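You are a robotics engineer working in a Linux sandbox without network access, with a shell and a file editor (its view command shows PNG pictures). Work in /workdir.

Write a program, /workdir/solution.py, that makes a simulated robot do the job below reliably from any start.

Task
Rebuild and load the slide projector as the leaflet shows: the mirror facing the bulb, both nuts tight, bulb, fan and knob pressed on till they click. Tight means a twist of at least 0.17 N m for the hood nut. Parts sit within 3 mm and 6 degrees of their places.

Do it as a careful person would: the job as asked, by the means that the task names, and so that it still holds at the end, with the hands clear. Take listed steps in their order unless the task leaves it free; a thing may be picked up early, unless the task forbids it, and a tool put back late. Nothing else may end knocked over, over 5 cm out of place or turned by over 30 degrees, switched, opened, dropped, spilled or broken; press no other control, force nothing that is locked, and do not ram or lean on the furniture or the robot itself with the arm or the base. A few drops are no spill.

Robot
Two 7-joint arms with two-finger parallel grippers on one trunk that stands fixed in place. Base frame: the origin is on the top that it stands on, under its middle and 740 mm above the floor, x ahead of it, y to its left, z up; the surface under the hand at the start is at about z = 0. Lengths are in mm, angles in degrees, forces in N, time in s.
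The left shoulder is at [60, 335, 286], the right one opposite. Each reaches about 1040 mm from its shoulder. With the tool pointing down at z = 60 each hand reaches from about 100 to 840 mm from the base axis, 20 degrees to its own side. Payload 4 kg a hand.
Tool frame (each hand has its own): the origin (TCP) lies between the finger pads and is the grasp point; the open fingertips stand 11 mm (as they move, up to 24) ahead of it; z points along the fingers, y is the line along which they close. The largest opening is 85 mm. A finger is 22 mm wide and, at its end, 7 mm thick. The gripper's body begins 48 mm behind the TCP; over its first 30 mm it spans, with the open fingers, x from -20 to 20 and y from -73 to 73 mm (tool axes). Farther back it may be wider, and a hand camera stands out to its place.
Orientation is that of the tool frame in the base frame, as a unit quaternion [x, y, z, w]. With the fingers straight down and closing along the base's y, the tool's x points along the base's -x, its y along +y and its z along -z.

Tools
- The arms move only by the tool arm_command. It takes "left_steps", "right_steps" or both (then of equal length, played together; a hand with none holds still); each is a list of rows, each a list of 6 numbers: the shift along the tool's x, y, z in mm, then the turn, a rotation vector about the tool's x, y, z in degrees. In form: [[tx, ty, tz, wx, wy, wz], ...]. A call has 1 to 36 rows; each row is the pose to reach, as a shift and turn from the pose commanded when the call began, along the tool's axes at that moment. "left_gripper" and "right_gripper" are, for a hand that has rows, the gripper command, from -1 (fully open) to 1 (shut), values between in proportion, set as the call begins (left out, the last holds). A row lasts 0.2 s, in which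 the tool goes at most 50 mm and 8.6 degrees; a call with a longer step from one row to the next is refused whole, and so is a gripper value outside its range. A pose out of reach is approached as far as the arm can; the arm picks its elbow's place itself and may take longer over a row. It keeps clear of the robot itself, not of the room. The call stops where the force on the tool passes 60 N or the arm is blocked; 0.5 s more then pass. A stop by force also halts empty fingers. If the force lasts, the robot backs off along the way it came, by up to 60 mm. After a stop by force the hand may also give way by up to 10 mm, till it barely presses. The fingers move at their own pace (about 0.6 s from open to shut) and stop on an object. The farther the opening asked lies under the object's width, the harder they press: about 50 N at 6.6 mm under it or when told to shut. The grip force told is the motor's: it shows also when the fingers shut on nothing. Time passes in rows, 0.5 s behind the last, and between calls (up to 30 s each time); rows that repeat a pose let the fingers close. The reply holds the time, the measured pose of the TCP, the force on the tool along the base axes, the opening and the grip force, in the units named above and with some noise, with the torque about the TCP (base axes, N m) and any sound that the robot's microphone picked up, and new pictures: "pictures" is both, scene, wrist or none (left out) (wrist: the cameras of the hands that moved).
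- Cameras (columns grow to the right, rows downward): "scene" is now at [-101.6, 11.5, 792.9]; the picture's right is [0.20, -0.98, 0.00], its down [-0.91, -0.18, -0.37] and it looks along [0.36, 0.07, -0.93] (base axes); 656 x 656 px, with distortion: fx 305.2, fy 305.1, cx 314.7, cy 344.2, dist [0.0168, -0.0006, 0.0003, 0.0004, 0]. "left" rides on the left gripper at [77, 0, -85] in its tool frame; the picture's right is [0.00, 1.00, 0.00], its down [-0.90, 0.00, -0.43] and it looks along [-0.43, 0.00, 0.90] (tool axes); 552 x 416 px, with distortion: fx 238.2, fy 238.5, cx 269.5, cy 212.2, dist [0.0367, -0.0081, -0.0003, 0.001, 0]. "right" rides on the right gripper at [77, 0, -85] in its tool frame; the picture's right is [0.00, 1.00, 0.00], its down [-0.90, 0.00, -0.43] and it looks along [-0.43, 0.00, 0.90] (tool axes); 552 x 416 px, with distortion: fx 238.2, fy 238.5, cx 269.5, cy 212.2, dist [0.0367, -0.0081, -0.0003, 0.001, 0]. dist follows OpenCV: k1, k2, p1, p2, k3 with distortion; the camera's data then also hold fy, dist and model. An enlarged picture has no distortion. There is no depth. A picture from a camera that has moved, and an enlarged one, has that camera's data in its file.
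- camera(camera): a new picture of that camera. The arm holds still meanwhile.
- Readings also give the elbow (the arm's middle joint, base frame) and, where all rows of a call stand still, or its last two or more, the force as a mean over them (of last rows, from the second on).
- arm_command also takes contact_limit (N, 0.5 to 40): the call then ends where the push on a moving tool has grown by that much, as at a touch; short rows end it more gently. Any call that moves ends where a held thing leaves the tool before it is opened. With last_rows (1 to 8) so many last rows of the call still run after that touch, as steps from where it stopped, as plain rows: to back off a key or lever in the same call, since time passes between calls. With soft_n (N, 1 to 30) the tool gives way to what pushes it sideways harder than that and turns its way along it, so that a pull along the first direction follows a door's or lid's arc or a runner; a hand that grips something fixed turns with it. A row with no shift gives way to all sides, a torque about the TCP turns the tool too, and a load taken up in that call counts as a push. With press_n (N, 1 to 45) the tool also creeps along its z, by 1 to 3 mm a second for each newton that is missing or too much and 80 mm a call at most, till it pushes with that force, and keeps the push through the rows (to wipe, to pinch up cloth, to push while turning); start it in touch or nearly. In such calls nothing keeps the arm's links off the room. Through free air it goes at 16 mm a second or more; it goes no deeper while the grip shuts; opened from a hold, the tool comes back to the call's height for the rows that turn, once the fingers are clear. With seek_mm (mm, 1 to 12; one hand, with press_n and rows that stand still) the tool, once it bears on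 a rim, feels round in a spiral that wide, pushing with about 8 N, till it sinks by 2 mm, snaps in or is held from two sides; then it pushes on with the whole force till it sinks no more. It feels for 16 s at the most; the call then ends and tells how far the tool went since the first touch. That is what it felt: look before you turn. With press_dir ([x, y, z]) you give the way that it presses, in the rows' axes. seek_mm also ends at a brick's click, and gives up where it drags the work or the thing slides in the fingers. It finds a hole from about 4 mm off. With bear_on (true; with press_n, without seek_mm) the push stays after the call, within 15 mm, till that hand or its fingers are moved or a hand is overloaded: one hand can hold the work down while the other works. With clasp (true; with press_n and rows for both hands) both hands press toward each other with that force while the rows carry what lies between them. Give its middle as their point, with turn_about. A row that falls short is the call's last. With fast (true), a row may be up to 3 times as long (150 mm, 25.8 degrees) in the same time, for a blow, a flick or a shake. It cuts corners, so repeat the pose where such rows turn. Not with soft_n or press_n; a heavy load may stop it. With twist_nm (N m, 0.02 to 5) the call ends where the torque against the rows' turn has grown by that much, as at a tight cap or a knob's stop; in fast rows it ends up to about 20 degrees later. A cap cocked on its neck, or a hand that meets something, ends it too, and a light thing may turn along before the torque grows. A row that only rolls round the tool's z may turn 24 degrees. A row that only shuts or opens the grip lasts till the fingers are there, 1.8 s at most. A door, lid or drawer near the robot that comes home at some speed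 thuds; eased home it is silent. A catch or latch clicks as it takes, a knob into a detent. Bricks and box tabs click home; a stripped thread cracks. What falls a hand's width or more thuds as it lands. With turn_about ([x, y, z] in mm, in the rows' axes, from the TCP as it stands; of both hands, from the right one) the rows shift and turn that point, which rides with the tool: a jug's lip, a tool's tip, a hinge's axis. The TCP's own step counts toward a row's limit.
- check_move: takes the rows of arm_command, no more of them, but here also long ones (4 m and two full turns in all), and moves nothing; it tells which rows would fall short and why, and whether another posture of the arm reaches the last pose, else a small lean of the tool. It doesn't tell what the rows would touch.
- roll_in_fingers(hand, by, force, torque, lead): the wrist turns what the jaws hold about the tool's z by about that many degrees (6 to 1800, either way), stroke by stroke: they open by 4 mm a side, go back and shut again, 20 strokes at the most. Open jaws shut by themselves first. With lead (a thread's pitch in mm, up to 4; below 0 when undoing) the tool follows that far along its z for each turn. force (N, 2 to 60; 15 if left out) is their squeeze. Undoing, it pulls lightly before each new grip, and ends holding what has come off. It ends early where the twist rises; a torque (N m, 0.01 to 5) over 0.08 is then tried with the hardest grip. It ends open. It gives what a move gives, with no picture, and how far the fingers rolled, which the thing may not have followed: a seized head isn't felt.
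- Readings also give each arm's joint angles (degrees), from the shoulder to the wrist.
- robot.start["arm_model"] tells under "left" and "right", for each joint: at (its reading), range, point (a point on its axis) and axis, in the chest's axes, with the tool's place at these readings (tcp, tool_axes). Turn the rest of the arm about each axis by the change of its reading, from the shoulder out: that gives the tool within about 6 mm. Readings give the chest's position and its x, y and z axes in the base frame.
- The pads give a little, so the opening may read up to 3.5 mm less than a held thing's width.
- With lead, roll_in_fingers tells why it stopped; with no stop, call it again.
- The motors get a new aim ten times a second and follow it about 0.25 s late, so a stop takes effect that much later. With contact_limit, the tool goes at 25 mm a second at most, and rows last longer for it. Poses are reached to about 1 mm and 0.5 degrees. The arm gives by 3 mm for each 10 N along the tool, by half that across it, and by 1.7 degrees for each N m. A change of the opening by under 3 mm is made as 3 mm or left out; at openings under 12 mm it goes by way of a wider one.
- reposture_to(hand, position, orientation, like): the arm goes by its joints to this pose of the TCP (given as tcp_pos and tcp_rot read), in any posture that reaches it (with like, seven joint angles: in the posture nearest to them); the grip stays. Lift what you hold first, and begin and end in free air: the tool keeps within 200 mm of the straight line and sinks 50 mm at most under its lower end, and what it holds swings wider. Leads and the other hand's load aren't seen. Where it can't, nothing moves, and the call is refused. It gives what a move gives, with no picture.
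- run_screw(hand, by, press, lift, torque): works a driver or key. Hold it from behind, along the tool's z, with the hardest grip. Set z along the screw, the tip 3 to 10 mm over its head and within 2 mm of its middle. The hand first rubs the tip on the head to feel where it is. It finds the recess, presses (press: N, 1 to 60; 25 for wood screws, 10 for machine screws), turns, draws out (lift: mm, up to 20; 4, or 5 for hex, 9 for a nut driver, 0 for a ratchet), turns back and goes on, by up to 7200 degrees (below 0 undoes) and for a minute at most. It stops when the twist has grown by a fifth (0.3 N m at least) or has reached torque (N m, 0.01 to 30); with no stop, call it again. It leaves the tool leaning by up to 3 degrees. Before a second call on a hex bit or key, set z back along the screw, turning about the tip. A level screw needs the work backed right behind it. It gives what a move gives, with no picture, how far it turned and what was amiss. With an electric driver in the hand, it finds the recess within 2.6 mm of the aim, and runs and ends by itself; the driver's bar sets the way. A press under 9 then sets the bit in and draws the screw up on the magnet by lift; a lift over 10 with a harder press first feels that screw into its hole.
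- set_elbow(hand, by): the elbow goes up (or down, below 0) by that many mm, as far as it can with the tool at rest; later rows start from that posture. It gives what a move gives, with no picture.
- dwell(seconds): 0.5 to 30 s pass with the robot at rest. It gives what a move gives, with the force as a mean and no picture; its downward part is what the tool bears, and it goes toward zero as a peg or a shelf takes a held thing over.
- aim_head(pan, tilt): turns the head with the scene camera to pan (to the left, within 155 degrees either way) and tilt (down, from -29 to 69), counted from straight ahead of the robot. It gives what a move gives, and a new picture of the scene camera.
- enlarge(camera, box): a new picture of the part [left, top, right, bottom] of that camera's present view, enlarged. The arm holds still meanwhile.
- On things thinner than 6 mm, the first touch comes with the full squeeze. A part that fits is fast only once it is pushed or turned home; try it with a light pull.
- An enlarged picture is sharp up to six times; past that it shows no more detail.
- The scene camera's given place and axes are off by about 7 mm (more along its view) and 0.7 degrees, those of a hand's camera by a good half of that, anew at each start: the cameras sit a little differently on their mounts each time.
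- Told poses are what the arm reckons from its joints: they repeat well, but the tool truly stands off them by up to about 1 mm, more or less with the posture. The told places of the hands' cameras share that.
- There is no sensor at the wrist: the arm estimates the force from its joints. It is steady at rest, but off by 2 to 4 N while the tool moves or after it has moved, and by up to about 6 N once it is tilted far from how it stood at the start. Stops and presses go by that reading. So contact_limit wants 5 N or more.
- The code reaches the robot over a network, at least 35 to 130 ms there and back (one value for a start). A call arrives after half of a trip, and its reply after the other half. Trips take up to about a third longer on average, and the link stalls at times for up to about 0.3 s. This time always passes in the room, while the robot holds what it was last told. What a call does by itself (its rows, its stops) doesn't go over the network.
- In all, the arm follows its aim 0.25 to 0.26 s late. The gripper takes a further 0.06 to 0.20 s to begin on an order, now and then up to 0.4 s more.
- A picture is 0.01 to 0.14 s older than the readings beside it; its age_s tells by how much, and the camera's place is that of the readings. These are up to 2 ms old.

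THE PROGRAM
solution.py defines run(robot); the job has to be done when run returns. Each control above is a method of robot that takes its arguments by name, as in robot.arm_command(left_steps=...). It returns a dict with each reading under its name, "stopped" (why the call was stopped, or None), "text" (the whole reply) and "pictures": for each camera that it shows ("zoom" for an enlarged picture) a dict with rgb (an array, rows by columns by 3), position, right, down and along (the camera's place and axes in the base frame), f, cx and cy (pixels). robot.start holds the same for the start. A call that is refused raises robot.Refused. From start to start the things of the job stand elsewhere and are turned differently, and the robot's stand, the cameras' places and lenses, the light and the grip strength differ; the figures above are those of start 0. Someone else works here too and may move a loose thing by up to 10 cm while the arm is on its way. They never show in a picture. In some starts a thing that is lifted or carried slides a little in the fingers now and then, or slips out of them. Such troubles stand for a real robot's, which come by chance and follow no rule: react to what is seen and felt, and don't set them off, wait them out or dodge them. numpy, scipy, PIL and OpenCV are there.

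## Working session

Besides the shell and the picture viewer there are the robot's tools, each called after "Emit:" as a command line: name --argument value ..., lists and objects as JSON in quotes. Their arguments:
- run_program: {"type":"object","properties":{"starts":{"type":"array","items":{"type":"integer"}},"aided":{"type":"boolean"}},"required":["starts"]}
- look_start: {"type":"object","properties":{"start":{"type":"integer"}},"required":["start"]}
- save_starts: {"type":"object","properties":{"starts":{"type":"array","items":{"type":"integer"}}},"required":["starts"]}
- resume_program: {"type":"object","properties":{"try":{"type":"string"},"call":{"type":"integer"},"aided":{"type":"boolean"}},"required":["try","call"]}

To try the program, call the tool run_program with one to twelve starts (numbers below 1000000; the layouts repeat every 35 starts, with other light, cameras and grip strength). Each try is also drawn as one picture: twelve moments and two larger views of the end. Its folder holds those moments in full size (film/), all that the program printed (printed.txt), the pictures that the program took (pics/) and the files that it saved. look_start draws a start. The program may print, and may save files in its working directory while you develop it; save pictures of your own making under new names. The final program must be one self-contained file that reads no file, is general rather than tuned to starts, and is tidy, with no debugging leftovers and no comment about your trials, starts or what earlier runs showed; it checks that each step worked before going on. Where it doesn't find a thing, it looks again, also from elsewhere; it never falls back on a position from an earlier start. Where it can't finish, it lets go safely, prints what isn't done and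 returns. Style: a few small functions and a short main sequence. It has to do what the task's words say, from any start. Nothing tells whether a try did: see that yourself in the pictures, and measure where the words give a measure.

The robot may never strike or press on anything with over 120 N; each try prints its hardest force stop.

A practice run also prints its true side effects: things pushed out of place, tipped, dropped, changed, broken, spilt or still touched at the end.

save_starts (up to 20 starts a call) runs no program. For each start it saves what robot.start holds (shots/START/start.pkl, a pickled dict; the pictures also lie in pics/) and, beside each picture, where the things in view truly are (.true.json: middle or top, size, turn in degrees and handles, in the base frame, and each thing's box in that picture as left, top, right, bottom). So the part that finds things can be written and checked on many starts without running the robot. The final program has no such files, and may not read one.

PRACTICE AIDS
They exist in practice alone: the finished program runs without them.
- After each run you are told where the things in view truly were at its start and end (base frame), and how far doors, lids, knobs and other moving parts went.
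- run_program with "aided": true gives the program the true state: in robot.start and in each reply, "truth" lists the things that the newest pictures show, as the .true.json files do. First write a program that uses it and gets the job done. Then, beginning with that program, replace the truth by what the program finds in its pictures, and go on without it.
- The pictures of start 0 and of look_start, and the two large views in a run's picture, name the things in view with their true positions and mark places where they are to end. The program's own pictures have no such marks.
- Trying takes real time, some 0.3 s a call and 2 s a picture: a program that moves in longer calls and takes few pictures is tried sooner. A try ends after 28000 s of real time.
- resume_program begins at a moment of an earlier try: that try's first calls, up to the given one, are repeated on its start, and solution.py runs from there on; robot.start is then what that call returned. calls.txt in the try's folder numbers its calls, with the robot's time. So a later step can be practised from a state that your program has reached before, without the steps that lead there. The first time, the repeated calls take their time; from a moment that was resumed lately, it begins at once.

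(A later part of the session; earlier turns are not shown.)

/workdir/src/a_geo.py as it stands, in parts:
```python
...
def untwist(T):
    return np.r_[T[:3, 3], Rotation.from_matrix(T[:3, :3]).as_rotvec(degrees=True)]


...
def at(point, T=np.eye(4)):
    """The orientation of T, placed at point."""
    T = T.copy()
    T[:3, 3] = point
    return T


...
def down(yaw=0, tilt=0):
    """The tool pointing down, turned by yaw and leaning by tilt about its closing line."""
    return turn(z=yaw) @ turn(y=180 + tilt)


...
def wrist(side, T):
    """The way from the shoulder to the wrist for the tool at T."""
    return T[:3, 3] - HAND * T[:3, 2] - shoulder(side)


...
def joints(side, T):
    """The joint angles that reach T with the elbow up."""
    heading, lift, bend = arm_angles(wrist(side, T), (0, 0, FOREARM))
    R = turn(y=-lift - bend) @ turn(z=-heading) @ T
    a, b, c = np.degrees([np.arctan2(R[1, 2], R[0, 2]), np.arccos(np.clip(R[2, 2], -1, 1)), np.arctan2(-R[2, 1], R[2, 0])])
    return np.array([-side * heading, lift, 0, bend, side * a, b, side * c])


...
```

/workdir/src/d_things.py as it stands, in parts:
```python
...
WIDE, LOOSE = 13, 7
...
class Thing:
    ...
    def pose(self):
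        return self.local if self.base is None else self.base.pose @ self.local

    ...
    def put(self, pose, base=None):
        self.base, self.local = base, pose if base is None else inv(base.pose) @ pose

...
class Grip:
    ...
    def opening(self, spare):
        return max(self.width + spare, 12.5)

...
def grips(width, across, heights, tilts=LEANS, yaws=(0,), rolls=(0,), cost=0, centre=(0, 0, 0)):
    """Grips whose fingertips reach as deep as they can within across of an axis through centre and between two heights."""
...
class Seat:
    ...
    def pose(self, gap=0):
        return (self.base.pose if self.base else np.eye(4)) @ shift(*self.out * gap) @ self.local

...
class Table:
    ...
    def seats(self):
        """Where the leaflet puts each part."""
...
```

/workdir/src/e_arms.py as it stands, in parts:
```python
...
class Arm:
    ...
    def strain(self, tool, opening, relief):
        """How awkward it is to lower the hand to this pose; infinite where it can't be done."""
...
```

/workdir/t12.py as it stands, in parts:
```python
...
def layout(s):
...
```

```bash
cd /workdir; cat t12.py; cat src/a_geo.py; ./lg 039_start714 'hood' | head -40
```

```text
from devv import *
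exec(open('src/f_job.py').read())
R=[]
HOOKS['plan']=lambda n,tot,first,arm,grip,seat: R.append(f'{n[:6]}:{tot:.1f}{arm[0]}{grip}'+('*' if seat else ''))
class Rob: start={f'{h}_{k}':v for h in('left','right') for k,v in dict(tcp_pos=[0,0,0],tcp_rot=[0,0,0,1],force=[0,0,0],opening=85).items()}|{'text':'','left_joint angles':[0]*7,'right_joint angles':[0]*7}
def layout(s):
    b=Fitter(Rob); t=b.table; by={x.name:x for x in (*t.loose,*t.optics,*t.slides)}
    for n,(ba,l) in pickle.load(open(f'tmp/lay{s}.pkl','rb')).items(): by[n].base,by[n].local=by.get(ba),l
    t.leaflet.put(pickle.load(open(f'tmp/layout{s}.pkl','rb'))['leaflet'][1])
    t.low,t.high=np.array([-50,-550]),np.array([730,690])
    for a in b.arms: a.pose=a.rest
    m=t.optics[0]
    if m.pose[1,0]>0: m.local=m.local@turn(z=180)
    return b,t
def route(b,part):
    t=b.table; seat=t.seats[part]
    try:
        for _ in range(5):
            arm,grip,s,s0,s1=b.plan(part); part.put(s.pose(),s.base)
            if s is seat: break
    except (Trouble,TypeError): pass
    part.put(seat.pose(),seat.base)
if __name__=='__main__':
  for s in map(int,sys.argv[1:]):
    b,t=layout(s); R.clear(); t0=time.process_time()
    relief=Relief(union(x.shape.moved(x.pose) for x in (t.trunk,t.body,t.leaflet)))
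    nv=[sum(bool(b.views(arm,apply(t.body.pose,[0,0,50]),d,[tu],[ti,-ti,ti+15,ti-15],relief)) for tu,d,ti in ((-100, 400, 10), (-100, 250, -10), (0, 330, 25), (0, 250, 0), (100, 250, 10), (100, 400, -10))) for arm in b.arms]
    for part,seat in t.seats.items():
        route(b,part)
        try:
            top=part.shape.corners[:,2].max()
            if seat.finish=='twist': b.easiest(part, part.pose, grips(24.5, 11, (6.5, 30), [0], range(0, 360, 15)))
            else: b.easiest(part,part.pose@shift(z=top),PUSHES)
        except Trouble: R.append('NOPRESS')
    print(s,nv,*R,round(time.process_time()-t0),flush=True)
"""Rebuild and load the slide projector. Lengths are in mm, angles in degrees, poses 4 x 4 matrices."""
import itertools
from collections import Counter
from contextlib import suppress
from functools import cached_property, lru_cache

import cv2
import numpy as np
from numpy.linalg import inv, norm
from scipy.ndimage import maximum_filter1d
from scipy.optimize import linear_sum_assignment
from scipy.spatial.transform import Rotation


class Trouble(Exception):
    """A step did not go as planned; things names those that may not be where they were thought to be."""

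    def __init__(self, text, *things):
        super().__init__(text)
        self.things = things


# ---------------------------------------------------------------- poses

def shift(x=0, y=0, z=0):
    T = np.eye(4)
    T[:3, 3] = x, y, z
    return T


def twist(v):
    """The pose with shift v[:3] and rotation vector v[3:]."""
    T = shift(*v[:3])
    T[:3, :3] = cv2.Rodrigues(np.radians(np.array(v[3:], float)))[0]
    return T


def untwist(T):
    return np.r_[T[:3, 3], Rotation.from_matrix(T[:3, :3]).as_rotvec(degrees=True)]


def turn(x=0, y=0, z=0):
    return twist([0, 0, 0, x, y, z])


def at(point, T=np.eye(4)):
    """The orientation of T, placed at point."""
    T = T.copy()
    T[:3, 3] = point
    return T


def apply(T, points):
    return np.asarray(points) @ T[:3, :3].T + T[:3, 3]


def down(yaw=0, tilt=0):
    """The tool pointing down, turned by yaw and leaning by tilt about its closing line."""
    return turn(z=yaw) @ turn(y=180 + tilt)


UPPER_ARM, FOREARM, HAND = 421, 314.4, 309.5


def shoulder(side):
    return np.array([60, 335 * side, 286])


def wrist(side, T):
    """The way from the shoulder to the wrist for the tool at T."""
    return T[:3, 3] - HAND * T[:3, 2] - shoulder(side)


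def arm_angles(way, tip):
    """Heading, lift and bend of an arm, elbow up, that puts the point tip of its forearm at way from the shoulder."""
    out, length = np.sqrt(max(way[0] ** 2 + way[1] ** 2 - tip[1] ** 2, 1)), np.hypot(tip[0], tip[2])
    span = np.clip(np.hypot(out, way[2]), abs(UPPER_ARM - length) + 1, UPPER_ARM + length - 1)
    return np.degrees([np.arctan2(way[1], way[0]) - np.arctan2(tip[1], out),
                       np.arctan2(out, way[2]) - np.arccos((UPPER_ARM ** 2 + span ** 2 - length ** 2) / (2 * UPPER_ARM * span)),
                       np.arccos((span ** 2 - UPPER_ARM ** 2 - length ** 2) / (2 * UPPER_ARM * length)) - np.arctan2(tip[0], tip[2])])


def joints(side, T):
    """The joint angles that reach T with the elbow up."""
    heading, lift, bend = arm_angles(wrist(side, T), (0, 0, FOREARM))
    R = turn(y=-lift - bend) @ turn(z=-heading) @ T
    a, b, c = np.degrees([np.arctan2(R[1, 2], R[0, 2]), np.arccos(np.clip(R[2, 2], -1, 1)), np.arctan2(-R[2, 1], R[2, 0])])
    return np.array([-side * heading, lift, 0, bend, side * a, b, side * c])


def tool_at(side, point, q):
    """The tool's pose at point, or as near as the arm gets, when the three joints of the wrist stand at q."""
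    hand = shift(z=FOREARM) @ turn(z=side * q[0]) @ turn(y=q[1]) @ turn(z=side * q[2] + 180) @ shift(z=HAND)
    heading, lift, bend = arm_angles(point - shoulder(side), hand[:3, 3])
    return shift(*shoulder(side)) @ turn(z=heading) @ turn(y=lift) @ shift(z=UPPER_ARM) @ turn(y=np.clip(bend, 15, 143)) @ hand
match hood 1.22 [ 494.5 457.6 -0.1 0. -0. -140.7] 
marks hood [0.16 1.27] 
match slide rack 1.16 [ 256.1 -155.6 -0.1 0. -0. 94.9] 
marks slide rack [0.] 
match optics rack 1.09 [183.5 354.5 -0.1 -0. -0. 92. ] 
marks optics rack [0.] 
match magazine 1.12 [ 379.7 -280.4 -0.2 -0. -0. 155. ] 
marks magazine [0.] 
match stand 1.42 [306.1 331.2 -0. 0. 0. 169.7] 
marks stand [0.] 
match lens 1.35 [ 418.9 -382.3 22.9 -3.9 85.2 4.2] 
marks lens [0.] 
match front nut 1.35 [ 428. -199. -0. 0. 0. -160.9] 
marks front nut [0.] 
match cradle 1.33 [ 401.7 -114.5 0. 0. 0. -90. ] 
marks cradle [0.] 
match bulb 1.30 [170.8 541.2 9. 33.3 85.5 -33.3] 
marks bulb [0.] 
match knob 1.15 [164.1 -47.2 0. 0. 0. 178.6] 
marks knob [0.] 
match rear nut 1.05 [ 102. -241.8 -0. -0. -0. 5.9] 
marks rear nut [0.] 
match fan 0.86 [ 27.3 430.9 -0. 0. 0. 52.4] 
marks fan [0.] 
locate mirror 1.33 2.79 [183.9 336.3 28.6 -0.1 -0.2 -87.8] [1]
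match mirror 1.33 [183.9 336.3 28.6 -0.1 -0.2 -87.8] 
marks mirror [1.22 0.7 1.18 0.69 1.23 0.68 1.22 0.64] 
locate hood 1.19 0.58 [494.8 457.1 -0.2 0. -0. 39.3] [2]
match hood 1.19 [494.8 457.1 -0.2 0. -0. 39.3] 
marks hood [1.44 0.16] 
==== checkpoint ready call 79 cpu 54.85 
plan fan 6.17 3.37 left 6 0 
refit fan 1.27 [-1.96 0.24 -0.09] [ 0.04 -0. 0.66] [3]
held fan 0.85 [-0.43 0.16 0.04 0.04 0.11 -0.12] [4]
truth err(tool) [ 0.32 -0.67 0.34] tilt 0 mine 0.27 
there body 0.75 [-0.37 -0.5 0.73 0.04] 
pin body 0.78 [0.09 0.14 0.03 0.08] [5]
held fan 0.92 [-0.05 0.05 0.04 0.05 -0.01 -0.12] [6]
truth err(tool) [ 0.29 -0.41 -0.43] tilt 0 mine 0.43 
there body 0.73 [-0.15 0.63 0.78 -0.16] 
```

```bash
cd /workdir; cat src/d_things.py; cat src/z_dev.py
```

```text
# ---------------------------------------------------------------- the things

STILL = [np.eye(4)]
EITHER_WAY = [np.eye(4), turn(z=180)]
ROUND = [turn(z=a) for a in range(0, 360, 15)]
ROLLS = [turn(x=a) for a in range(0, 360, 90)]
SQUARELY = [roll @ flip for roll in ROLLS for flip in EITHER_WAY]
TUMBLES = [turn(*way) for way in Rotation.from_quat(RANDOM.normal(size=(300, 4))).as_rotvec(degrees=True)]
LEANS = 0, 12, -12, 25, -25, 40, -40
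WIDE, LOOSE = 13, 7
TRUST = .45


class Thing:
    """Something on the table. It lies loose or rides on a base: another thing or a hand.

    rests are the ways it lies on the table and spins the turns that leave it as good as it was.
    twins are the turns that keep its outline; its marks tell those apart. It is carried by pace mm a row.
    """

    def __init__(self, name, shape, grips=(), rests=STILL, spins=STILL, twins=STILL, marks=None, pace=20):
        self.name, self.shape, self.grips, self.rests = name, shape, grips, rests
        self.spins, self.twins, self.marks, self.pace = spins, twins, marks, pace
        self.base = self.local = None
        self.fast, self.slots = False, []
        self.size = np.ptp(apply(rests[0], shape.corners)[:, :2], axis=0)
        self.step = np.clip(self.size.min() / 5, 4, 20)

    @property
    def pose(self):
        return self.local if self.base is None else self.base.pose @ self.local

    @property
    def middle(self):
        return apply(self.pose, self.shape.corners.mean(0))

    def put(self, pose, base=None):
        self.base, self.local = base, pose if base is None else inv(base.pose) @ pose

    def rides(self, other):
        return self is other or self.base is other or isinstance(self.base, Thing) and self.base.rides(other)


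class Grip:
    """A way to hold a part: the tool's pose in the part's frame."""

    def __init__(self, tool, width, cost):
        self.tool, self.width, self.cost = tool, width, cost

    def opening(self, spare):
        return max(self.width + spare, 12.5)

    def holds(self, opening):
        return max(self.width - 4.5, 1) < opening < self.width + 2


def grips(width, across, heights, tilts=LEANS, yaws=(0,), rolls=(0,), cost=0, centre=(0, 0, 0)):
    """Grips whose fingertips reach as deep as they can within across of an axis through centre and between two heights."""
    found = []
    for tilt, yaw, roll in itertools.product(tilts, yaws, rolls):
        way = down(0, tilt)[[0, 2], 2].round(3)
        x, z = np.sign(way) * ([across, np.ptp(heights) / 2] - 11 * abs(way[::-1])) + [0, np.mean(heights)]
        tips = shift(*centre) @ turn(x=roll) @ turn(z=yaw) @ shift(x, 0, z) @ down(0, tilt)
        found.append(Grip(tips @ shift(z=-fingertip(width)), width, cost))
    return found


def both_ways(*angles):
    return [*angles, *(-angle for angle in angles)]


def lying(shape, *turns):
    """The poses of a shape on the table: upright, and tipped over by each of these turns."""
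    return STILL + [shift(z=-apply(way, shape.quads)[..., 2].min()) @ way for way in turns]


class Seat:
    """A place for a part on a base. It goes in by depth, against the direction out, and is let go short of the end.

    A part with a finish has to be made fast there: by a 'push', a 'click' or a 'twist'.
    """

    def __init__(self, base, local, depth, out=(0, 0, 1), short=0, force=12, finish=None):
        self.base, self.local, self.out, self.short, self.force, self.finish = base, local, np.array(out), short, force, finish
        self.entry, self.entered, self.upright = depth + 4, max(depth - 5, (depth + short) / 2), out[2] > 0

    def pose(self, gap=0):
        return (self.base.pose if self.base else np.eye(4)) @ shift(*self.out * gap) @ self.local

    @property
    def way(self):
        """The direction out, in the base frame."""
        return (self.pose(1) - self.pose())[:3, 3]

    def gap(self, pose):
        """How far a part at pose is from being all the way in."""
        return (pose - self.pose())[:3, 3] @ self.way

    def landing(self, gap):
        """Where a part comes to rest that is let go at gap."""
        if self.finish == 'twist':
            return self.pose(self.short)
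        return self.pose(gap * (gap > self.short + 2) if self.upright else max(gap, self.short))

    def holds(self, part):
        """Whether the part is here for good."""
        return part.base is self.base and self.gap(part.pose) < 2 and (part.fast or not self.finish)


def flat_part(name, shape, face_heights, spins, marks=None):
    """A slide or an optic, to be held by its edges or its faces, or picked up where it lies flat."""
    half, size = shape.corners[:, 0].max(), np.ptp(shape.corners[:, 1])
    ways, rolls = 2 if spins is ROLLS else 1, range(0, 360, 90) if spins is EITHER_WAY else [0]
    holds = grips(size, 11, (size / 2 - 14, 40), yaws=(0, 180)[:ways], cost=half / 3)
    for cost, height in enumerate(face_heights):
        holds += grips(2 * half, 11, (height, 40), yaws=(90, -90)[:ways], cost=cost + 9 - 3 * half)
    holds += grips(size, half + 1, (1, 21), both_ways(30, 45, 60, 75, 90), (0, 180)[:ways], rolls, cost=4)
    return Thing(name, shape, holds, [shift(z=half) @ turn(y=way) for way in (90, -90)[:ways]], spins, SQUARELY, marks)


def round_part(name, shape, holds):
    """A nut or a knob, which can be turned over by way of its side."""
    radius, _, height = shape.corners.max(0)
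    holds += grips(holds[0].width, radius - .5, (.5, height - .5), [*both_ways(45, 55, 90, 125, 135), 180], cost=2)
    return Thing(name, shape, holds, [np.eye(4), shift(-height / 2, 0, radius) @ ALONG_X, shift(z=height) @ turn(y=180)], ROUND)


FAN_GRIPS = grips(16, 11, (17, 40)) + grips(43.5, 14, (1, 23), both_ways(45, 60, 75, 100, 125), (0, 15, 30), cost=2)
BULB_GRIPS = [*grips(18, 8.5, (20, 39), both_ways(45, 55, 65, 75, 90, 105, 120)),
              *grips(18, 11, (24, 50), LEANS[:5], cost=1),
              *(Grip(shift(z=23) @ turn(x=roll) @ down() @ shift(z=4 - fingertip(46)), 46, 6) for roll in (90, -90))]
HOOD_GRIPS = [*grips(24, 11, (64.5, 90), [*LEANS, 50, -50], (0, 180)),
              *grips(60, 14, (64.5, 90), both_ways(45, 55, 75), (90, -90), cost=6),
              *grips(3, 14, (-20, 22), both_ways(130, 168), (0, 180), cost=6, centre=(0, 45.6, 0)),
              *grips(3, 14, (-20, 22), both_ways(130, 168), (0, 180), cost=6, centre=(0, -45.6, 0))]
LENS_GRIPS = grips(46.9, 10, (12, 34), both_ways(35, 50, 65, 78, 90, 102, 115, 130, 145))
MAGAZINE_GRIPS = [*grips(57.1, 11, (17.5, 40)),
                  *grips(57.1, 14, (2, 24), both_ways(45, 55, 125, 135, 168), cost=4),
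                  *grips(26, 14, (0, 30), both_ways(12, 45, 55), rolls=(90, -90), cost=4, centre=(0, 0, 13))]
HOOD_RESTS = lying(HOOD, turn(x=90), turn(x=-90), turn(y=-90), turn(x=180), turn(x=153), turn(x=-153))


class Table:
    """All that is known of the things on the table."""

    def __init__(self):
        self.trunk = Thing('trunk', TRUNK)
        self.trunk.put(np.eye(4))
        self.body = Thing('body', BASE + FITTINGS)
        self.leaflet = Thing('leaflet', LEAFLET)
        self.fan = Thing('fan', FAN, FAN_GRIPS, lying(FAN, turn(y=20), turn(y=40), turn(y=128.5)), ROUND[::3])
        self.bulb = Thing('bulb', BULB, BULB_GRIPS, [shift(-23, 0, 9) @ ALONG_X], ROUND, pace=12)
        self.mirror = flat_part('mirror', MIRROR, (11.5, 17), ROLLS, MIRROR_FACES)
        self.optics = [self.mirror] + [
            flat_part(name, shape, (11.5, 17), SQUARELY)
            for name, shape in (('rear condenser', CONDENSER), ('heat filter', FILTER), ('front condenser', CONDENSER))]
        self.hood = Thing('hood', HOOD, HOOD_GRIPS, HOOD_RESTS, twins=EITHER_WAY, marks=HOOD_HOLES)
        self.nuts = [round_part(name, NUT, grips(24.5, 11, (4, 30))) for name in ('rear nut', 'front nut')]
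        self.knob = round_part('knob', KNOB, grips(28, 11, (3, 30)))
        self.lens = Thing('lens', LENS, LENS_GRIPS, [shift(z=22.9) @ turn(y=85.3)], ROUND, pace=12)
        self.magazine = Thing('magazine', MAGAZINE, MAGAZINE_GRIPS, lying(MAGAZINE, turn(x=90), ALONG_X, turn(x=180)), EITHER_WAY)
        self.slides = [flat_part(f'{colour} slide', shape, [19.5], EITHER_WAY, LANDSCAPE) for colour, shape in SLIDES.items()]
        self.racks = {Thing('slide rack', SLIDE_RACK, spins=EITHER_WAY): (self.slides, SLIDE_RACK_SLOTS, 31),
                      Thing('optics rack', OPTIC_RACK, spins=EITHER_WAY): (self.optics, OPTIC_RACK_SLOTS, 29)}
        for rack, (plates, slots, height) in self.racks.items():
            for plate in plates:
                plate.slots = [Seat(rack, shift(x, 0, height) @ flip, 14, force=8) for x in slots for flip in EITHER_WAY[:len(plate.rests)]]
        self.loose = [self.body, self.leaflet, self.hood, *self.racks, self.magazine, Thing('cradle', CRADLE),
                      Thing('stand', STAND, spins=ROUND), self.fan, self.lens, self.bulb, *self.nuts, self.knob]

    @cached_property
    def seats(self):
        """Where the leaflet puts each part."""
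        body = self.body
        return {
            self.fan: Seat(body, shift(*FAN_SHAFT, 44), 11, finish='click'),
            self.bulb: Seat(body, shift(*SOCKET, 40), 8, finish='click'),
            **{plate: Seat(body, shift(x, AXIS, 63), 20, finish='push' if plate.shape is FILTER else None)
               for plate, x in zip(self.optics, OPTIC_SLOTS)},
            self.hood: Seat(body, shift(-53.5, AXIS, 40), 16),
            **{nut: Seat(body, shift(*stud, 102), 13, short=6, finish='twist') for nut, stud in zip(self.nuts, STUDS)},
            self.knob: Seat(body, shift(*KNOB_SHAFT, 44), 11, finish='click'),
            self.lens: Seat(body, shift(100.2, AXIS, 65) @ ALONG_X, 44, out=(1, 0, 0), short=2.5, force=8),
            self.magazine: Seat(body, shift(*FRAME, 40), 8, short=5, force=8),
            **{slide: Seat(self.magazine, shift(x, 0, 29), 22) for slide, x in zip(self.slides, SLIDE_SLOTS)}}

    def known(self, but=()):
        return [thing for thing in (self.trunk, *self.loose, *self.optics, *self.slides)
                if thing.local is not None and not any(thing.rides(other) for other in but)]

    def expect(self, pictures, but):
        """Let the pictures expect the mat and all known things but some."""
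        shapes = [self.mat] + [thing.shape.moved(thing.pose) for thing in self.known(but)]
        for picture in pictures:
            picture.expect(shapes)

    def relief(self, but):
        return Relief(union(thing.shape.moved(thing.pose) for thing in self.known(but)))

    def measure_mat(self, pictures):
        ground = grid((-200, -900), (900, 900), 10)
        blue = vote(ground, pictures, lambda picture: picture.fit(['mat'])) > .35
        xs, ys = ground[blue.sum(1) > 25, 0, 0], ground[0, blue.sum(0) > 15, 1]
        self.low, self.high = np.array([xs[0], ys[0]]), np.array([xs[-1], ys[-1]]) + 10
        self.mat = union(patch(25, 25, 'mat').moved(shift(*corner + [25, 25, -1]))
                         for corner in grid(self.low - 10, self.high - 20, 50).reshape(-1, 3))

    def stops(self, part, relief):
        """Where a part can be set down on its way: in the free slots of its rack and on the roomiest spots of the mat."""
        spots = grid(np.maximum(self.low + 80, (150, -500)), np.minimum(self.high - 80, (560, 501)), 20).reshape(-1, 3)
        room = relief.room(spots)
        roomy = room > norm(part.shape.corners - part.shape.corners.mean(0), axis=1).max() + 12
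        rating = room.clip(0, 90) - abs(spots[:, 1]) / 10 - norm(spots - part.middle, axis=1) / 20
        spots = distinct(np.array([shift(*spot) for spot in spots])[roomy], rating[roomy], np.zeros(3), 100, 7)
        return [slot for slot in part.slots if slot.base.local is not None and relief.clearance(slot.pose()[None, :3, 3], 8) > 0] + [
            Seat(None, spot @ turn(z=yaw) @ rest, 8, force=8) for spot in spots for rest in part.rests for yaw in self.yaws(part, rest, 30)]

    def yaws(self, thing, rest, step):
        """The different ways that a thing can be turned on the table."""
        if thing is self.leaflet:
            return np.arange(-30, 31, step)
        return np.arange(0, 360 / sum(rest[2, :3] @ spin[:3, :3] @ rest[2, :3] > .9999 for spin in thing.spins), step)

    def figure(self, thing):
        """The shape that a thing shows together with what rides on it."""
        if thing in self.racks and thing.local is None:
            plates, slots, height = self.racks[thing]
            return union([thing.shape] + [plates[0].shape.painted('any').moved(shift(x, 0, height)) for x in slots])
        return union([thing.shape] + [other.shape.moved(inv(thing.pose) @ other.pose)
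                                      for other in self.known() if other is not thing and other.rides(thing)])

    def matches(self, thing, pictures, rest, spots, tumbled=False):
        """The merits and poses of the best matches for a thing that lies by rest, or tumbled, near one of these spots."""
        shape = self.figure(thing)
        middle, size, step = shape.corners.mean(0), thing.size, thing.step
        angle, spots = np.degrees(step / size.max()), spots + [0, 0, apply(rest, middle)[2]]
        votes = vote(spots, pictures, lambda picture: picture.surprise(set(shape.paints) - {'any'}, size.min()))
        spots = spots[np.argsort(-votes)[:700 if tumbled else 2500]]
        ways = [turn(z=yaw) @ at(0, rest) for yaw in self.yaws(thing, rest, 2 * angle)] + TUMBLES * tumbled
        seeds = np.repeat(np.float32([ways @ shift(*-middle)]), len(spots), 0)
        seeds[..., :3, 3] += spots[:, None]
        free = np.array([1, 1, tumbled, tumbled, tumbled, 1])
        poses = list(search(shape, seeds.reshape(-1, 4, 4), pictures, free * np.repeat([step / 2, angle], 3)))
        flips = [] if thing is self.leaflet else [inv(rest) @ turn(z=180) @ rest] + [turn(x=180)] * tumbled
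        poses += [at(apply(poses[0], middle), poses[0] @ flip) @ shift(*-middle) for flip in flips]
        spread = np.maximum(free * np.repeat([step, 6], 3), [0, 0, .3, .05, .05, 0])
        matches = [judge(shape, pose, pictures, spread, np.geomspace(1.3 * step, 1.5, 6)) for pose in poses]
        for _ in range(12 * tumbled):
            pose = jitter(best(matches)[1][None], middle, [2, 2, 4, 10, 10, 10])[0]
            matches.append(judge(shape, pose, pictures, spread, np.geomspace(step, 1.5, 5)))
        return matches

    def find(self, thing, pictures, fallen=False):
        """The merit and the pose of the best match for a thing that rests on the table or, if fallen, may lie anyhow."""
        self.expect(pictures, [thing])
        relief, spots = self.relief([thing]), grid(self.low, self.high, thing.step).reshape(-1, 3)
        seats = [seat for seat in ([self.seats[thing], *thing.slots] if fallen else []) if seat.base.local is not None]
        matches = [judge(self.figure(thing), pose, pictures, [2, 2, *[2 if fallen else .05] * 3, 2], (3, 2, 1.5, 1.5))
                   for pose in [seat.pose(seat.short) for seat in seats] + [thing.pose] * (thing.local is not None)]
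        if not fallen:
            return best(matches + self.matches(thing, pictures, thing.rests[0], spots[relief.under(spots, 3) == 0]))
        tops = spots + np.outer(relief.under(spots, 0), [0, 0, 1])
        matches += [match for rest in thing.rests for match in self.matches(thing, pictures, rest, tops)]
        spots = np.vstack([spots[relief.under(spots, 15) + thing.size.max() > z] + [0, 0, z] for z in np.arange(0, 130, thing.step)])
        matches += [(merit - .05, pose) for merit, pose in self.matches(thing, pictures, thing.rests[0], spots, True)]
        return best((merit - relief.unrest(apply(pose, thing.shape.scatter(400)[0])) / 30, pose) for merit, pose in matches)

    def settle(self, thing, pose, pictures, trust):
        """Note a thing as found at pose: which way round it is, and whether it stands in its seat or in a slot.

        Its marks tell the way round, against some trust that it has not turned far.
        """
        twins, rating = pose @ thing.twins, np.zeros(len(thing.twins))
        if thing.marks:
            rating += likeness(thing.marks, twins, pictures, 200) + [level(thing.marks, twin, pictures)[0] for twin in twins]
        log('marks', thing.name, rating)  #dev
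        if thing.local is not None:
            rating += [trust * np.interp(norm(untwist(inv(thing.pose) @ twin)[3:]), [0, 30, 90], [1, .95, 0]) for twin in twins]
        pose = twins[rating.argmax()]
        if thing.spins is ROUND:
            pose = pose @ turn(z=np.degrees(np.arctan2(pose[2, 1], pose[2, 0])))
        thing.put(pose)
        seats = [self.seats[thing], *thing.slots] if thing in self.seats else []
        for seat, spin in itertools.product([seat for seat in seats if seat.base.local is not None], thing.spins):
            gap = seat.gap(pose)
            if -5 < gap < seat.entered and norm(untwist(inv(seat.pose(gap) @ spin) @ pose) / [5, 5, 5, 7, 7, 20]) < 1:
                thing.put(seat.pose(gap) @ spin, seat.base)

    def confirm(self, part, pictures):
        """Whether the pictures show a part in its seat, the right way round."""
        self.expect(pictures, [part])
        seat = self.seats[part]
        merit, pose = judge(self.figure(part), part.pose, pictures, [1.5, 1.5, 1.5, .5, .5, .5], (3, 2, 1.5, 1, 1))
        log('confirm', part.name, merit, seat.gap(pose))  #dev
        if merit > .5 and part is self.mirror:
            self.settle(part, part.pose, pictures, TRUST / 2)
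        return merit > .5 and seat.gap(pose) < 2.7 and seat.holds(part)

    def sort_plates(self, rack, pictures):
        """Tell by their colours which plate stands in which slot of a rack."""
        plates, slots, height = self.racks[rack]
        places = rack.pose @ np.array([shift(x, 0, height) for x in slots])
        self.expect(pictures, plates)
        rims = [patch(plate.shape.corners[:, 0].max() - .5, 20, plate.shape.paints[len(plate.shape.paints) // 2])
                .moved(shift(z=plate.shape.corners[:, 2].max())) for plate in plates]
        rating = [likeness(rim, places, pictures, 40) for rim in rims]
        for plate, slot in zip(plates, linear_sum_assignment(rating, maximize=True)[1]):
            plate.put(places[slot], rack)

    def take_stock(self, pictures, things):
        """Find these things on the table, the clearest first."""
        matches = {}
        for thing in things:
            matches[thing] = self.find(thing, pictures)
            if np.ptp(thing.shape.corners, axis=0).max() > 100:
                self.accept(thing, *matches.pop(thing), pictures, .6)
        while matches:
            thing = max(matches, key=lambda thing: matches[thing][0])
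            if self.accept(thing, *matches.pop(thing), pictures):
                for other, (_, pose) in matches.items():
                    if norm(pose[:3, 3] - thing.pose[:3, 3]) < 60:
                        matches[other] = self.find(other, pictures)

    def accept(self, thing, merit, pose, pictures, least=.75, trust=TRUST):
        """Note a match if it is good enough, and tell whether it is."""
        log('match', thing.name, merit, pose)  #dev
        if merit > least:
            fresh = thing.local is None
            self.settle(thing, pose, pictures, trust)
            if fresh and thing in self.racks:
                self.sort_plates(thing, pictures)
        return merit > least


def best(matches):
    return max(matches, key=lambda match: match[0])


def level(shape, pose, pictures, rise=1):
    """Fit a shape's edges from a pose that is nearly right, untilted and within rise of its height. Gives the share and the pose."""
    def stepped(x):
        return pose @ twist([*x[:3], 0, 0, x[3]])

    x, share = align(shape, pictures, lambda x, picture: picture.view @ stepped(x), [1.5, 1.5, rise, .4], (2, 1.3, .8))
    return share, stepped(x)


def judge(shape, pose, pictures, spread, reaches):
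    """Fit a shape's edges from pose on, by steps along the base's axes. Gives the match's merit and its pose."""
    def stepped(x):
        return at(pose[:3, 3] + x[:3], turn(*x[3:]) @ pose)

    x, share = align(shape, pictures, lambda x, picture: picture.view @ stepped(x), spread, reaches)
    poses = stepped(x)[None]
    return share + likeness(shape, poses, pictures, 600, True)[0] - spill(shape, poses, pictures)[0] / 2, poses[0]


# ---------------------------------------------------------------- dev harness
import pickle, time, traceback, os, re
np.set_printoptions(suppress=True, precision=2, linewidth=200)
_LOG = open('log.txt', 'w')
_N = {'calls': 0, 'pics': 0}


def _fmt(a):
    if isinstance(a, np.ndarray) and a.shape == (4, 4): return str(untwist(a).round(1))
    if isinstance(a, (float, np.floating)): return f'{a:.2f}'
    return str(a)


def log(*a, picture=None, pictures=(), shape=None, pose=None):
    tag = ''
    pictures = [picture] if picture is not None else pictures
    if len(pictures):
        _N['pics'] += 1
        os.makedirs('dbg', exist_ok=True)
        name = f"dbg/{_N['pics']:03d}_{a[0]}_{str(a[1]).replace(' ', '_')[:20] if isinstance(a[1], str) else ''}"
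        ims = []
        for p in pictures:
            k = 1.5 if len(pictures) == 1 else 1
            im = cv2.resize(p.raw[..., ::-1], None, fx=k, fy=k, interpolation=cv2.INTER_CUBIC)
            if shape is not None:
                pts, _ = outline(p, shape, p.view @ pose)
                for q in (p.pixels(apply(p.view @ pose, pts)) + .5) * k - .5:
                    cv2.circle(im, (int(q[0] * 16), int(q[1] * 16)), int(8 * k), (255, 0, 255), -1, cv2.LINE_AA, 4)
            ims.append(cv2.resize(im, (int(552 * k), int(416 * k))))
        ims += [0 * ims[0]] * (-len(ims) % 3 if len(ims) > 1 else 0)
        cv2.imwrite(name + '.jpg', np.vstack([np.hstack(ims[i:i + 3]) for i in range(0, len(ims), 3)]))
        pickle.dump(dict(pics=[(p.data, p.tool, p.arm.name, p.opening) for p in pictures], pose=pose, state=_state(_N['bench']), truth=_N.get('truth')), open(name + '.pkl', 'wb'))
        tag = f"[{_N['pics']}]"
    print(*map(_fmt, a), tag, file=_LOG, flush=True)


_init = Picture.__init__
def _init2(self, data, arm):
    _init(self, data, arm); self.raw = data['rgb']; self.data = data; self.opening = arm.opening
Picture.__init__ = _init2


class Spy:
    def __init__(self, robot, calls=0):
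        self.robot, self.start, self.Refused = robot, robot.start, robot.Refused
        _N['calls'] = calls

    def __getattr__(self, name):
        def call(**k):
            _N['calls'] += 1
            r = getattr(self.robot, name)(**k)
            if r.get('truth'): _N['truth'] = r['truth']
            if name != 'enlarge':
                h = k.get('hand') or ('left' if 'left_steps' in k else 'right')
                opts = {a: b for a, b in k.items() if not a.endswith('steps') and a not in ('hand', 'position', 'orientation', 'like')}
                rows = k.get(h + '_steps')
                extra = [l for l in r['text'].split('\n') if not re.match(r'(t|left_[\w ]+|right_[\w ]+|chest \w+|head pan, tilt):', l) and 'joints allow' not in l]
                print(f"   #{_N['calls']} t={r.get('t')} {name} {h} {len(rows) if rows else ''} {np.round(rows[-1], 1) if rows else ''} {opts or ''} -> {r.get(h + '_tcp_pos')} F{r.get(h + '_force')} o{r.get(h + '_opening')} q{np.round(r.get(h + '_joint angles', [])).astype(int)} {extra or ''}", file=_LOG, flush=True)
            return r
        return call


_NAMES = {'rear condenser': 'condenser', 'front condenser': 'condenser', 'rear nut': 'nut', 'front nut': 'nut', 'heat filter': 'filter', 'lens': 'projection', 'hood': 'lamp hood', 'bulb': 'projector bulb', 'magazine': 'slide magazine'}
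def truth(part, arm):
    key = _NAMES.get(part.name, part.name.replace(' slide', ' photo'))
    mid = apply(part.pose, (part.shape.corners.min(0) + part.shape.corners.max(0)) / 2)
    c = [t for t in _N.get('truth') or [] if key in t['name']]
    if c:
        t = min(c, key=lambda t: norm(mid - t['centre']))
        log('truth', 'err(tool)', (t['centre'] - mid) @ arm.pose[:3, :3], 'tilt', t.get('tilt'), 'mine', np.degrees(np.arccos(np.clip(part.pose[2, 2], -1, 1))))


def _things(table):
    return [*table.loose, *table.optics, *table.slides]


def _state(bench):
    t = bench.table
    return dict(things={x.name: (getattr(x.base, 'name', None), x.local) for x in _things(t)}, low=getattr(t, 'low', None), high=getattr(t, 'high', None),
                arms={a.name: (a.eye, a.mat, a.pose) for a in bench.arms}, calls=_N['calls'], v2=True, fast=[x.name for x in _things(t) if x.fast])


def checkpoint(bench, label):
    pickle.dump(_state(bench), open(f'state_{label}.pkl', 'wb'))
    log('==== checkpoint', label, 'call', _N['calls'], 'cpu', time.process_time())


def restore(bench, state):
    t = bench.table
    by = {x.name: x for x in (*_things(t), *bench.arms)}
    for name, (base, local) in state['things'].items():
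        by[name].base, by[name].local, by[name].fast = by.get(base), local, name in state['fast']
    for a in bench.arms:
        a.eye, a.mat = state['arms'][a.name][:2]
    t.low, t.high = state['low'], state['high']
    t.mat = union(patch(25, 25, 'mat').moved(shift(*corner + [25, 25, -1])) for corner in grid(t.low - 10, t.high - 20, 50).reshape(-1, 3))
    _N['calls'] = state['calls']
```

```bash
cd /workdir; cat > t60.py <<'EOF'
from t12 import *
s=int(sys.argv[1])
b,t=layout(s)
for part,seat in t.seats.items():
    part.put(seat.pose(),seat.base)
    if seat.finish=='twist':
        relief=t.relief([part])
        for arm in b.arms:
            o=[(arm.strain(part.pose@g.tool,g.opening(WIDE),relief),untwist(part.pose@g.tool)[:3].round(), joints(arm.side,part.pose@g.tool).round()) for g in grips(24.5, 11, (6.5, 30), [0], range(0, 360, 15))]
            o.sort(key=lambda x:x[0])
            print(part.name,arm.name,o[0], norm(wrist(arm.side, at(o[0][1],down()))))
EOF
OMP_NUM_THREADS=1 python3 t60.py 14; W=230 ./lg 039_start714 'checkpoint hood' v | sed -n 1,75p | cut -c1-250 | grep -v truth | tail -45; grep -n "MAST\|TRUNK" src/*.py | head
```

```text
rear nut left (inf, array([112., 192., 133.]), array([ 70.,  -3.,   0., 150.,  -0.,  33., 115.])) 218.27791917644808
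rear nut right (np.float64(3.7166372141316026), array([112., 192., 133.]), array([84., 39.,  0., 84., -0., 57.,  1.])) 552.2003712421787
front nut left (np.float64(1.5048599785689285), array([256., 109., 133.]), array([ 49.,  15.,   0., 128.,  -0.,  37.,   1.])) 337.6155357799756
front nut right (np.float64(1.520549828290268), array([256., 109., 133.]), array([66., 34.,  0., 94., -0., 52.,  4.])) 509.9453402081443
 #357 t=907.3 right 11 [-16.5 -0.6 81.4 -0.5 0.2 -0.8] -> [168.7, -313.8, 53.9] F[-0.6, 1.9, -0.4] o37.1 q[ 13 41 -2 133 5 46 -2] 
 #358 t=908.2 right 2 [-0.6 -0.3 -0.1 0. -0.1 -0.1] {'contact_limit': 10} -> [167.6, -313.9, 55.1] F[-0.7, 2.3, -0.7] o37.1 q[ 13 41 -2 133 5 46 -2] 
 #359 t=910.2 right 7 [17. -0.1 19.3 0.1 -0.2 -0. ] {'contact_limit': 8} -> [168.0, -313.8, 28.5] F[-0.5, 3.6, 1.0] o37.1 q[ 13 46 -2 133 5 42 -2] 
 #360 t=911.8 right 3 [0. 0. 0. 0. 0. 0.] {'right_gripper': 1.0} -> [168.0, -313.8, 28.5] F[-0.4, 3.7, 1.0] o24.6 q[ 13 46 -2 133 5 42 -2] 
 #361 t=914.5 right 11 [-19.4 -0. -22.8 0. 0. 0. ] {'contact_limit': 14} -> [168.3, -313.8, 58.9] F[-2.4, 3.5, -2.1] o24.6 q[ 13 40 -2 133 5 47 -2] 
 #362 t=922.4 right 36 [ 25.2 -369.5 -178.3 15.5 2.2 22.8] -> [181.6, 78.9, 179.5] F[0.8, 1.3, -0.8] o24.6 q[ 43 38 -12 92 -26 72 -52] 
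 #363 t=925.0 right 10 [ -62.1 -101.9 39.5 -1.1 -2.8 -4.5] -> [126.8, 192.2, 182.9] F[1.0, 1.6, -1.4] o24.6 q[ 54 47 -15 75 -28 75 -60] 
held rear nut 0.80 [ 0.24 0.24 -0. 0.22 -0.19 -0.19] [62]
there body 0.58 [-0.2 0.6 -0.86 0.12] 
pin body 0.31 [-0.49 0.89 0.41 -0.1 ] [63]
 #365 t=928.3 right 5 [15.3 -1. 20.6 -0.5 0.3 -0.2] {'contact_limit': 10} -> [124.9, 192.8, 156.6] F[0.0, 1.6, 2.5] o24.6 q[ 55 49 -15 76 -28 73 -59] 
held rear nut 0.82 [ 0.08 0.15 -0.1 0.11 -0.03 -0.09] [64]
there body 0.85 [ 0.74 -1.3 -0.64 -0.02] 
pin body 0.16 [ 0.27 0.05 -0.29 -0.03] [65]
 #367 t=931.2 right 3 [ 7.2 0.3 6.8 0. -0.3 0. ] {'contact_limit': 10} -> [126.0, 192.6, 147.4] F[0.1, 2.6, -1.0] o24.6 q[ 54 50 -15 76 -28 73 -58] 
 #368 t=933.6 right 13 [15.3 0.2 18. 0.3 0.1 0.5] {'contact_limit': 12} -> [126.2, 192.4, 137.2] F[-1.0, 1.7, 1.3] o24.6 q[ 54 51 -15 77 -28 71 -57] ["stopped in row 9 (right hand): TOUCH"]
gap rear nut 7.46 [0.02 0.1 7.46] False 
 #369 t=935.0 right 3 [0. 0. 0. 0. 0. 0.] {'right_gripper': 0.25} -> [126.2, 192.4, 137.1] F[-1.0, 1.8, 1.0] o31.2 q[ 54 51 -15 77 -28 71 -57] 
 #370 t=937.0 right 7 [-29.2 0.3 -34.3 0. -0. -0. ] -> [126.2, 192.3, 182.6] F[-1.0, 1.5, -3.2] o31.2 q[ 54 47 -15 75 -28 76 -60] 
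 #371 t=941.9 right 20 [-62.8 1. -54.7 -31.3 31.9 -86. ] {'right_gripper': 0.19} -> [113.6, 193.0, 264.9] F[-0.6, 2.6, -1.3] o34.3 q[ 71 34 -24 71 13 78 -9] 
 #372 t=944.7 right 16 [ 0.2 0.1 113.3 0.1 0.1 -0.3] {'contact_limit': 10} -> [114.0, 193.4, 213.1] F[-0.9, 2.0, 0.6] o34.3 q[ 71 36 -23 77 14 70 -10] ['right hand out of reach, approached as far as the arm can: row 8 (row 8: the 
trouble rear nut the right arm did not get there: it fell short [] 
 #373 t=946.0 right 3 [0. 0. 0. 0. 0. 0.] {'right_gripper': 0.02} -> [113.9, 193.5, 213.3] F[-1.3, 1.5, 1.3] o41.3 q[ 71 36 -23 77 14 70 -10] 
 #374 t=947.0 right 2 [-0. 0. -6.7 -0. -0. 0. ] -> [113.9, 193.3, 219.9] F[0.0, 3.5, -3.8] o41.3 q[ 71 36 -23 76 14 71 -10] 
 #375 t=949.7 right 9 [-13.8 23.8 -51.2 -0. 0.2 -29.6] {'right_gripper': -1.0} -> [136.0, 177.4, 271.1] F[-1.6, 2.3, -1.5] o85.0 q[ 64 33 -31 73 17 78 20] 
 #376 t=951.7 right 7 [-23. 13.3 -1.6 0.4 0. -29.8] {'right_gripper': -1.0} -> [157.6, 161.6, 273.2] F[-2.2, 2.3, -0.9] o85.0 q[ 57 33 -38 75 20 79 50] 
 #378 t=954.4 right 10 [-54.9 -61.5 48. -7.8 29.2 29. ] {'right_gripper': -1.0} -> [166.0, 79.5, 225.1] F[-0.4, 0.2, 0.0] o85.0 q[ 16 18 -51 119 -18 31 65] 
 #380 t=957.1 right 10 [41. 10.3 -4.2 8.5 -4.1 42.3] {'right_gripper': -1.0} -> [161.6, 114.8, 249.3] F[0.2, 1.9, -0.5] o85.0 q[ 29 22 -38 104 -21 48 24] 
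 #381 t=959.5 right 9 [ 39. -21.2 0.4 -0.1 -11.2 46.5] {'right_gripper': -1.0} -> [154.6, 153.7, 268.4] F[0.3, 1.4, -1.0] o85.0 q[ 45 29 -24 86 -21 68 -27] 
 #382 t=961.9 right 9 [ 10.9 -36.4 2.9 -9.1 -4.3 39.2] {'right_gripper': -1.0} -> [147.3, 190.0, 277.9] F[-0.3, 1.5, -0.6] o85.0 q[ 57 38 -13 66 -21 85 -71] 
locate rear nut 1.36 1.51 [113.4 194. 108.1 -0.2 -0.2 -5.2] [66]
match rear nut 1.36 [113.4 194. 108.1 -0.2 -0.2 -5.2] 
marks rear nut [0.] 
 #384 t=969.3 right 13 [-13.2 0.2 10.7 -7. 14.7 -44.4] {'right_gripper': 0.19} -> [130.2, 191.7, 275.9] F[-2.9, 1.3, -1.0] o34.3 q[ 64 35 -19 68 -3 81 -40] 
 #385 t=972.3 right 12 [ -9.5 -9.3 14.6 -13. 6.3 -45.4] {'right_gripper': 0.19} -> [114.0, 192.8, 264.8] F[0.7, 2.1, -0.4] o34.3 q[ 70 34 -26 71 14 78 -10] 
 #386 t=975.1 right 16 [ -0.4 0.5 113.2 -0.3 -0.3 -0.3] {'contact_limit': 10} -> [114.4, 193.0, 209.1] F[-0.5, 1.7, 1.8] o34.3 q[ 70 36 -25 77 15 70 -11] ['right hand out of reach, approached as far as the arm can: row 8 (row 8: t
trouble rear nut the right arm did not get there: it fell short [] 
 #387 t=976.5 right 3 [0. 0. 0. 0. 0. 0.] {'right_gripper': 0.02} -> [114.3, 192.9, 208.9] F[-1.0, 1.8, 2.1] o41.3 q[ 70 36 -25 77 15 70 -11] 
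 #388 t=977.5 right 2 [ -0. -0. -11.1 -0. 0. -0. ] -> [114.3, 192.5, 220.4] F[-0.9, 2.9, -1.9] o41.7 q[ 70 36 -25 76 15 71 -11] 
 #389 t=980.0 right 8 [-13.5 23.5 -51.6 -0.1 0.2 -29.8] {'right_gripper': -1.0} -> [136.4, 177.6, 271.5] F[0.1, 2.4, -2.0] o84.6 q[ 63 33 -33 73 18 79 20] 
 #390 t=982.1 right 7 [-23.5 12.4 -2.3 0.1 -0. -29.3] {'right_gripper': -1.0} -> [156.9, 161.7, 274.3] F[-2.1, 3.6, -1.3] o84.6 q[ 56 33 -40 75 21 79 48] 
 #392 t=984.8 right 10 [-55.5 -61.7 48.2 -7.6 29.5 29. ] {'right_gripper': -1.0} -> [165.6, 78.3, 225.6] F[2.3, 2.3, -1.4] o84.6 q[ 14 18 -54 119 -16 31 63] 
 #394 t=987.6 right 10 [39.4 10.1 -4. 8.2 -3.8 40.5] {'right_gripper': -1.0} -> [161.7, 112.1, 248.3] F[1.5, -0.4, -0.3] o84.6 q[ 27 22 -40 106 -20 47 25] 
 #395 t=990.1 right 10 [ 43.3 -22.2 0.4 -0.3 -12.4 49.7] {'right_gripper': -1.0} -> [154.5, 155.1, 270.1] F[2.4, 2.9, -0.2] o84.6 q[ 45 30 -25 85 -20 69 -30] 
 #396 t=992.5 right 9 [ 9.1 -34.9 2.7 -8.6 -3.5 37.6] {'right_gripper': -1.0} -> [147.3, 188.9, 279.8] F[0.7, 3.4, -1.2] o84.6 q[ 57 38 -15 67 -20 85 -72] 
src/b_shapes.py:161:MAST = -25, 0
src/b_shapes.py:162:TRUNK = union([lathe([(50, 0), (50, 75), (0, 75)], 'any', 16), block(-60, 45, -30, 30, 75, 130, 'any'),
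src/b_shapes.py:163:               lathe([(25, 130), (25, 700)], 'any', 8).moved(shift(*MAST)),
src/d_things.py:149:        self.trunk = Thing('trunk', TRUNK)
src/e_arms.py:151:        room = min(norm(links - MAST, axis=1).min() - 85, norm(hand - own, axis=1).min() - 120,
```

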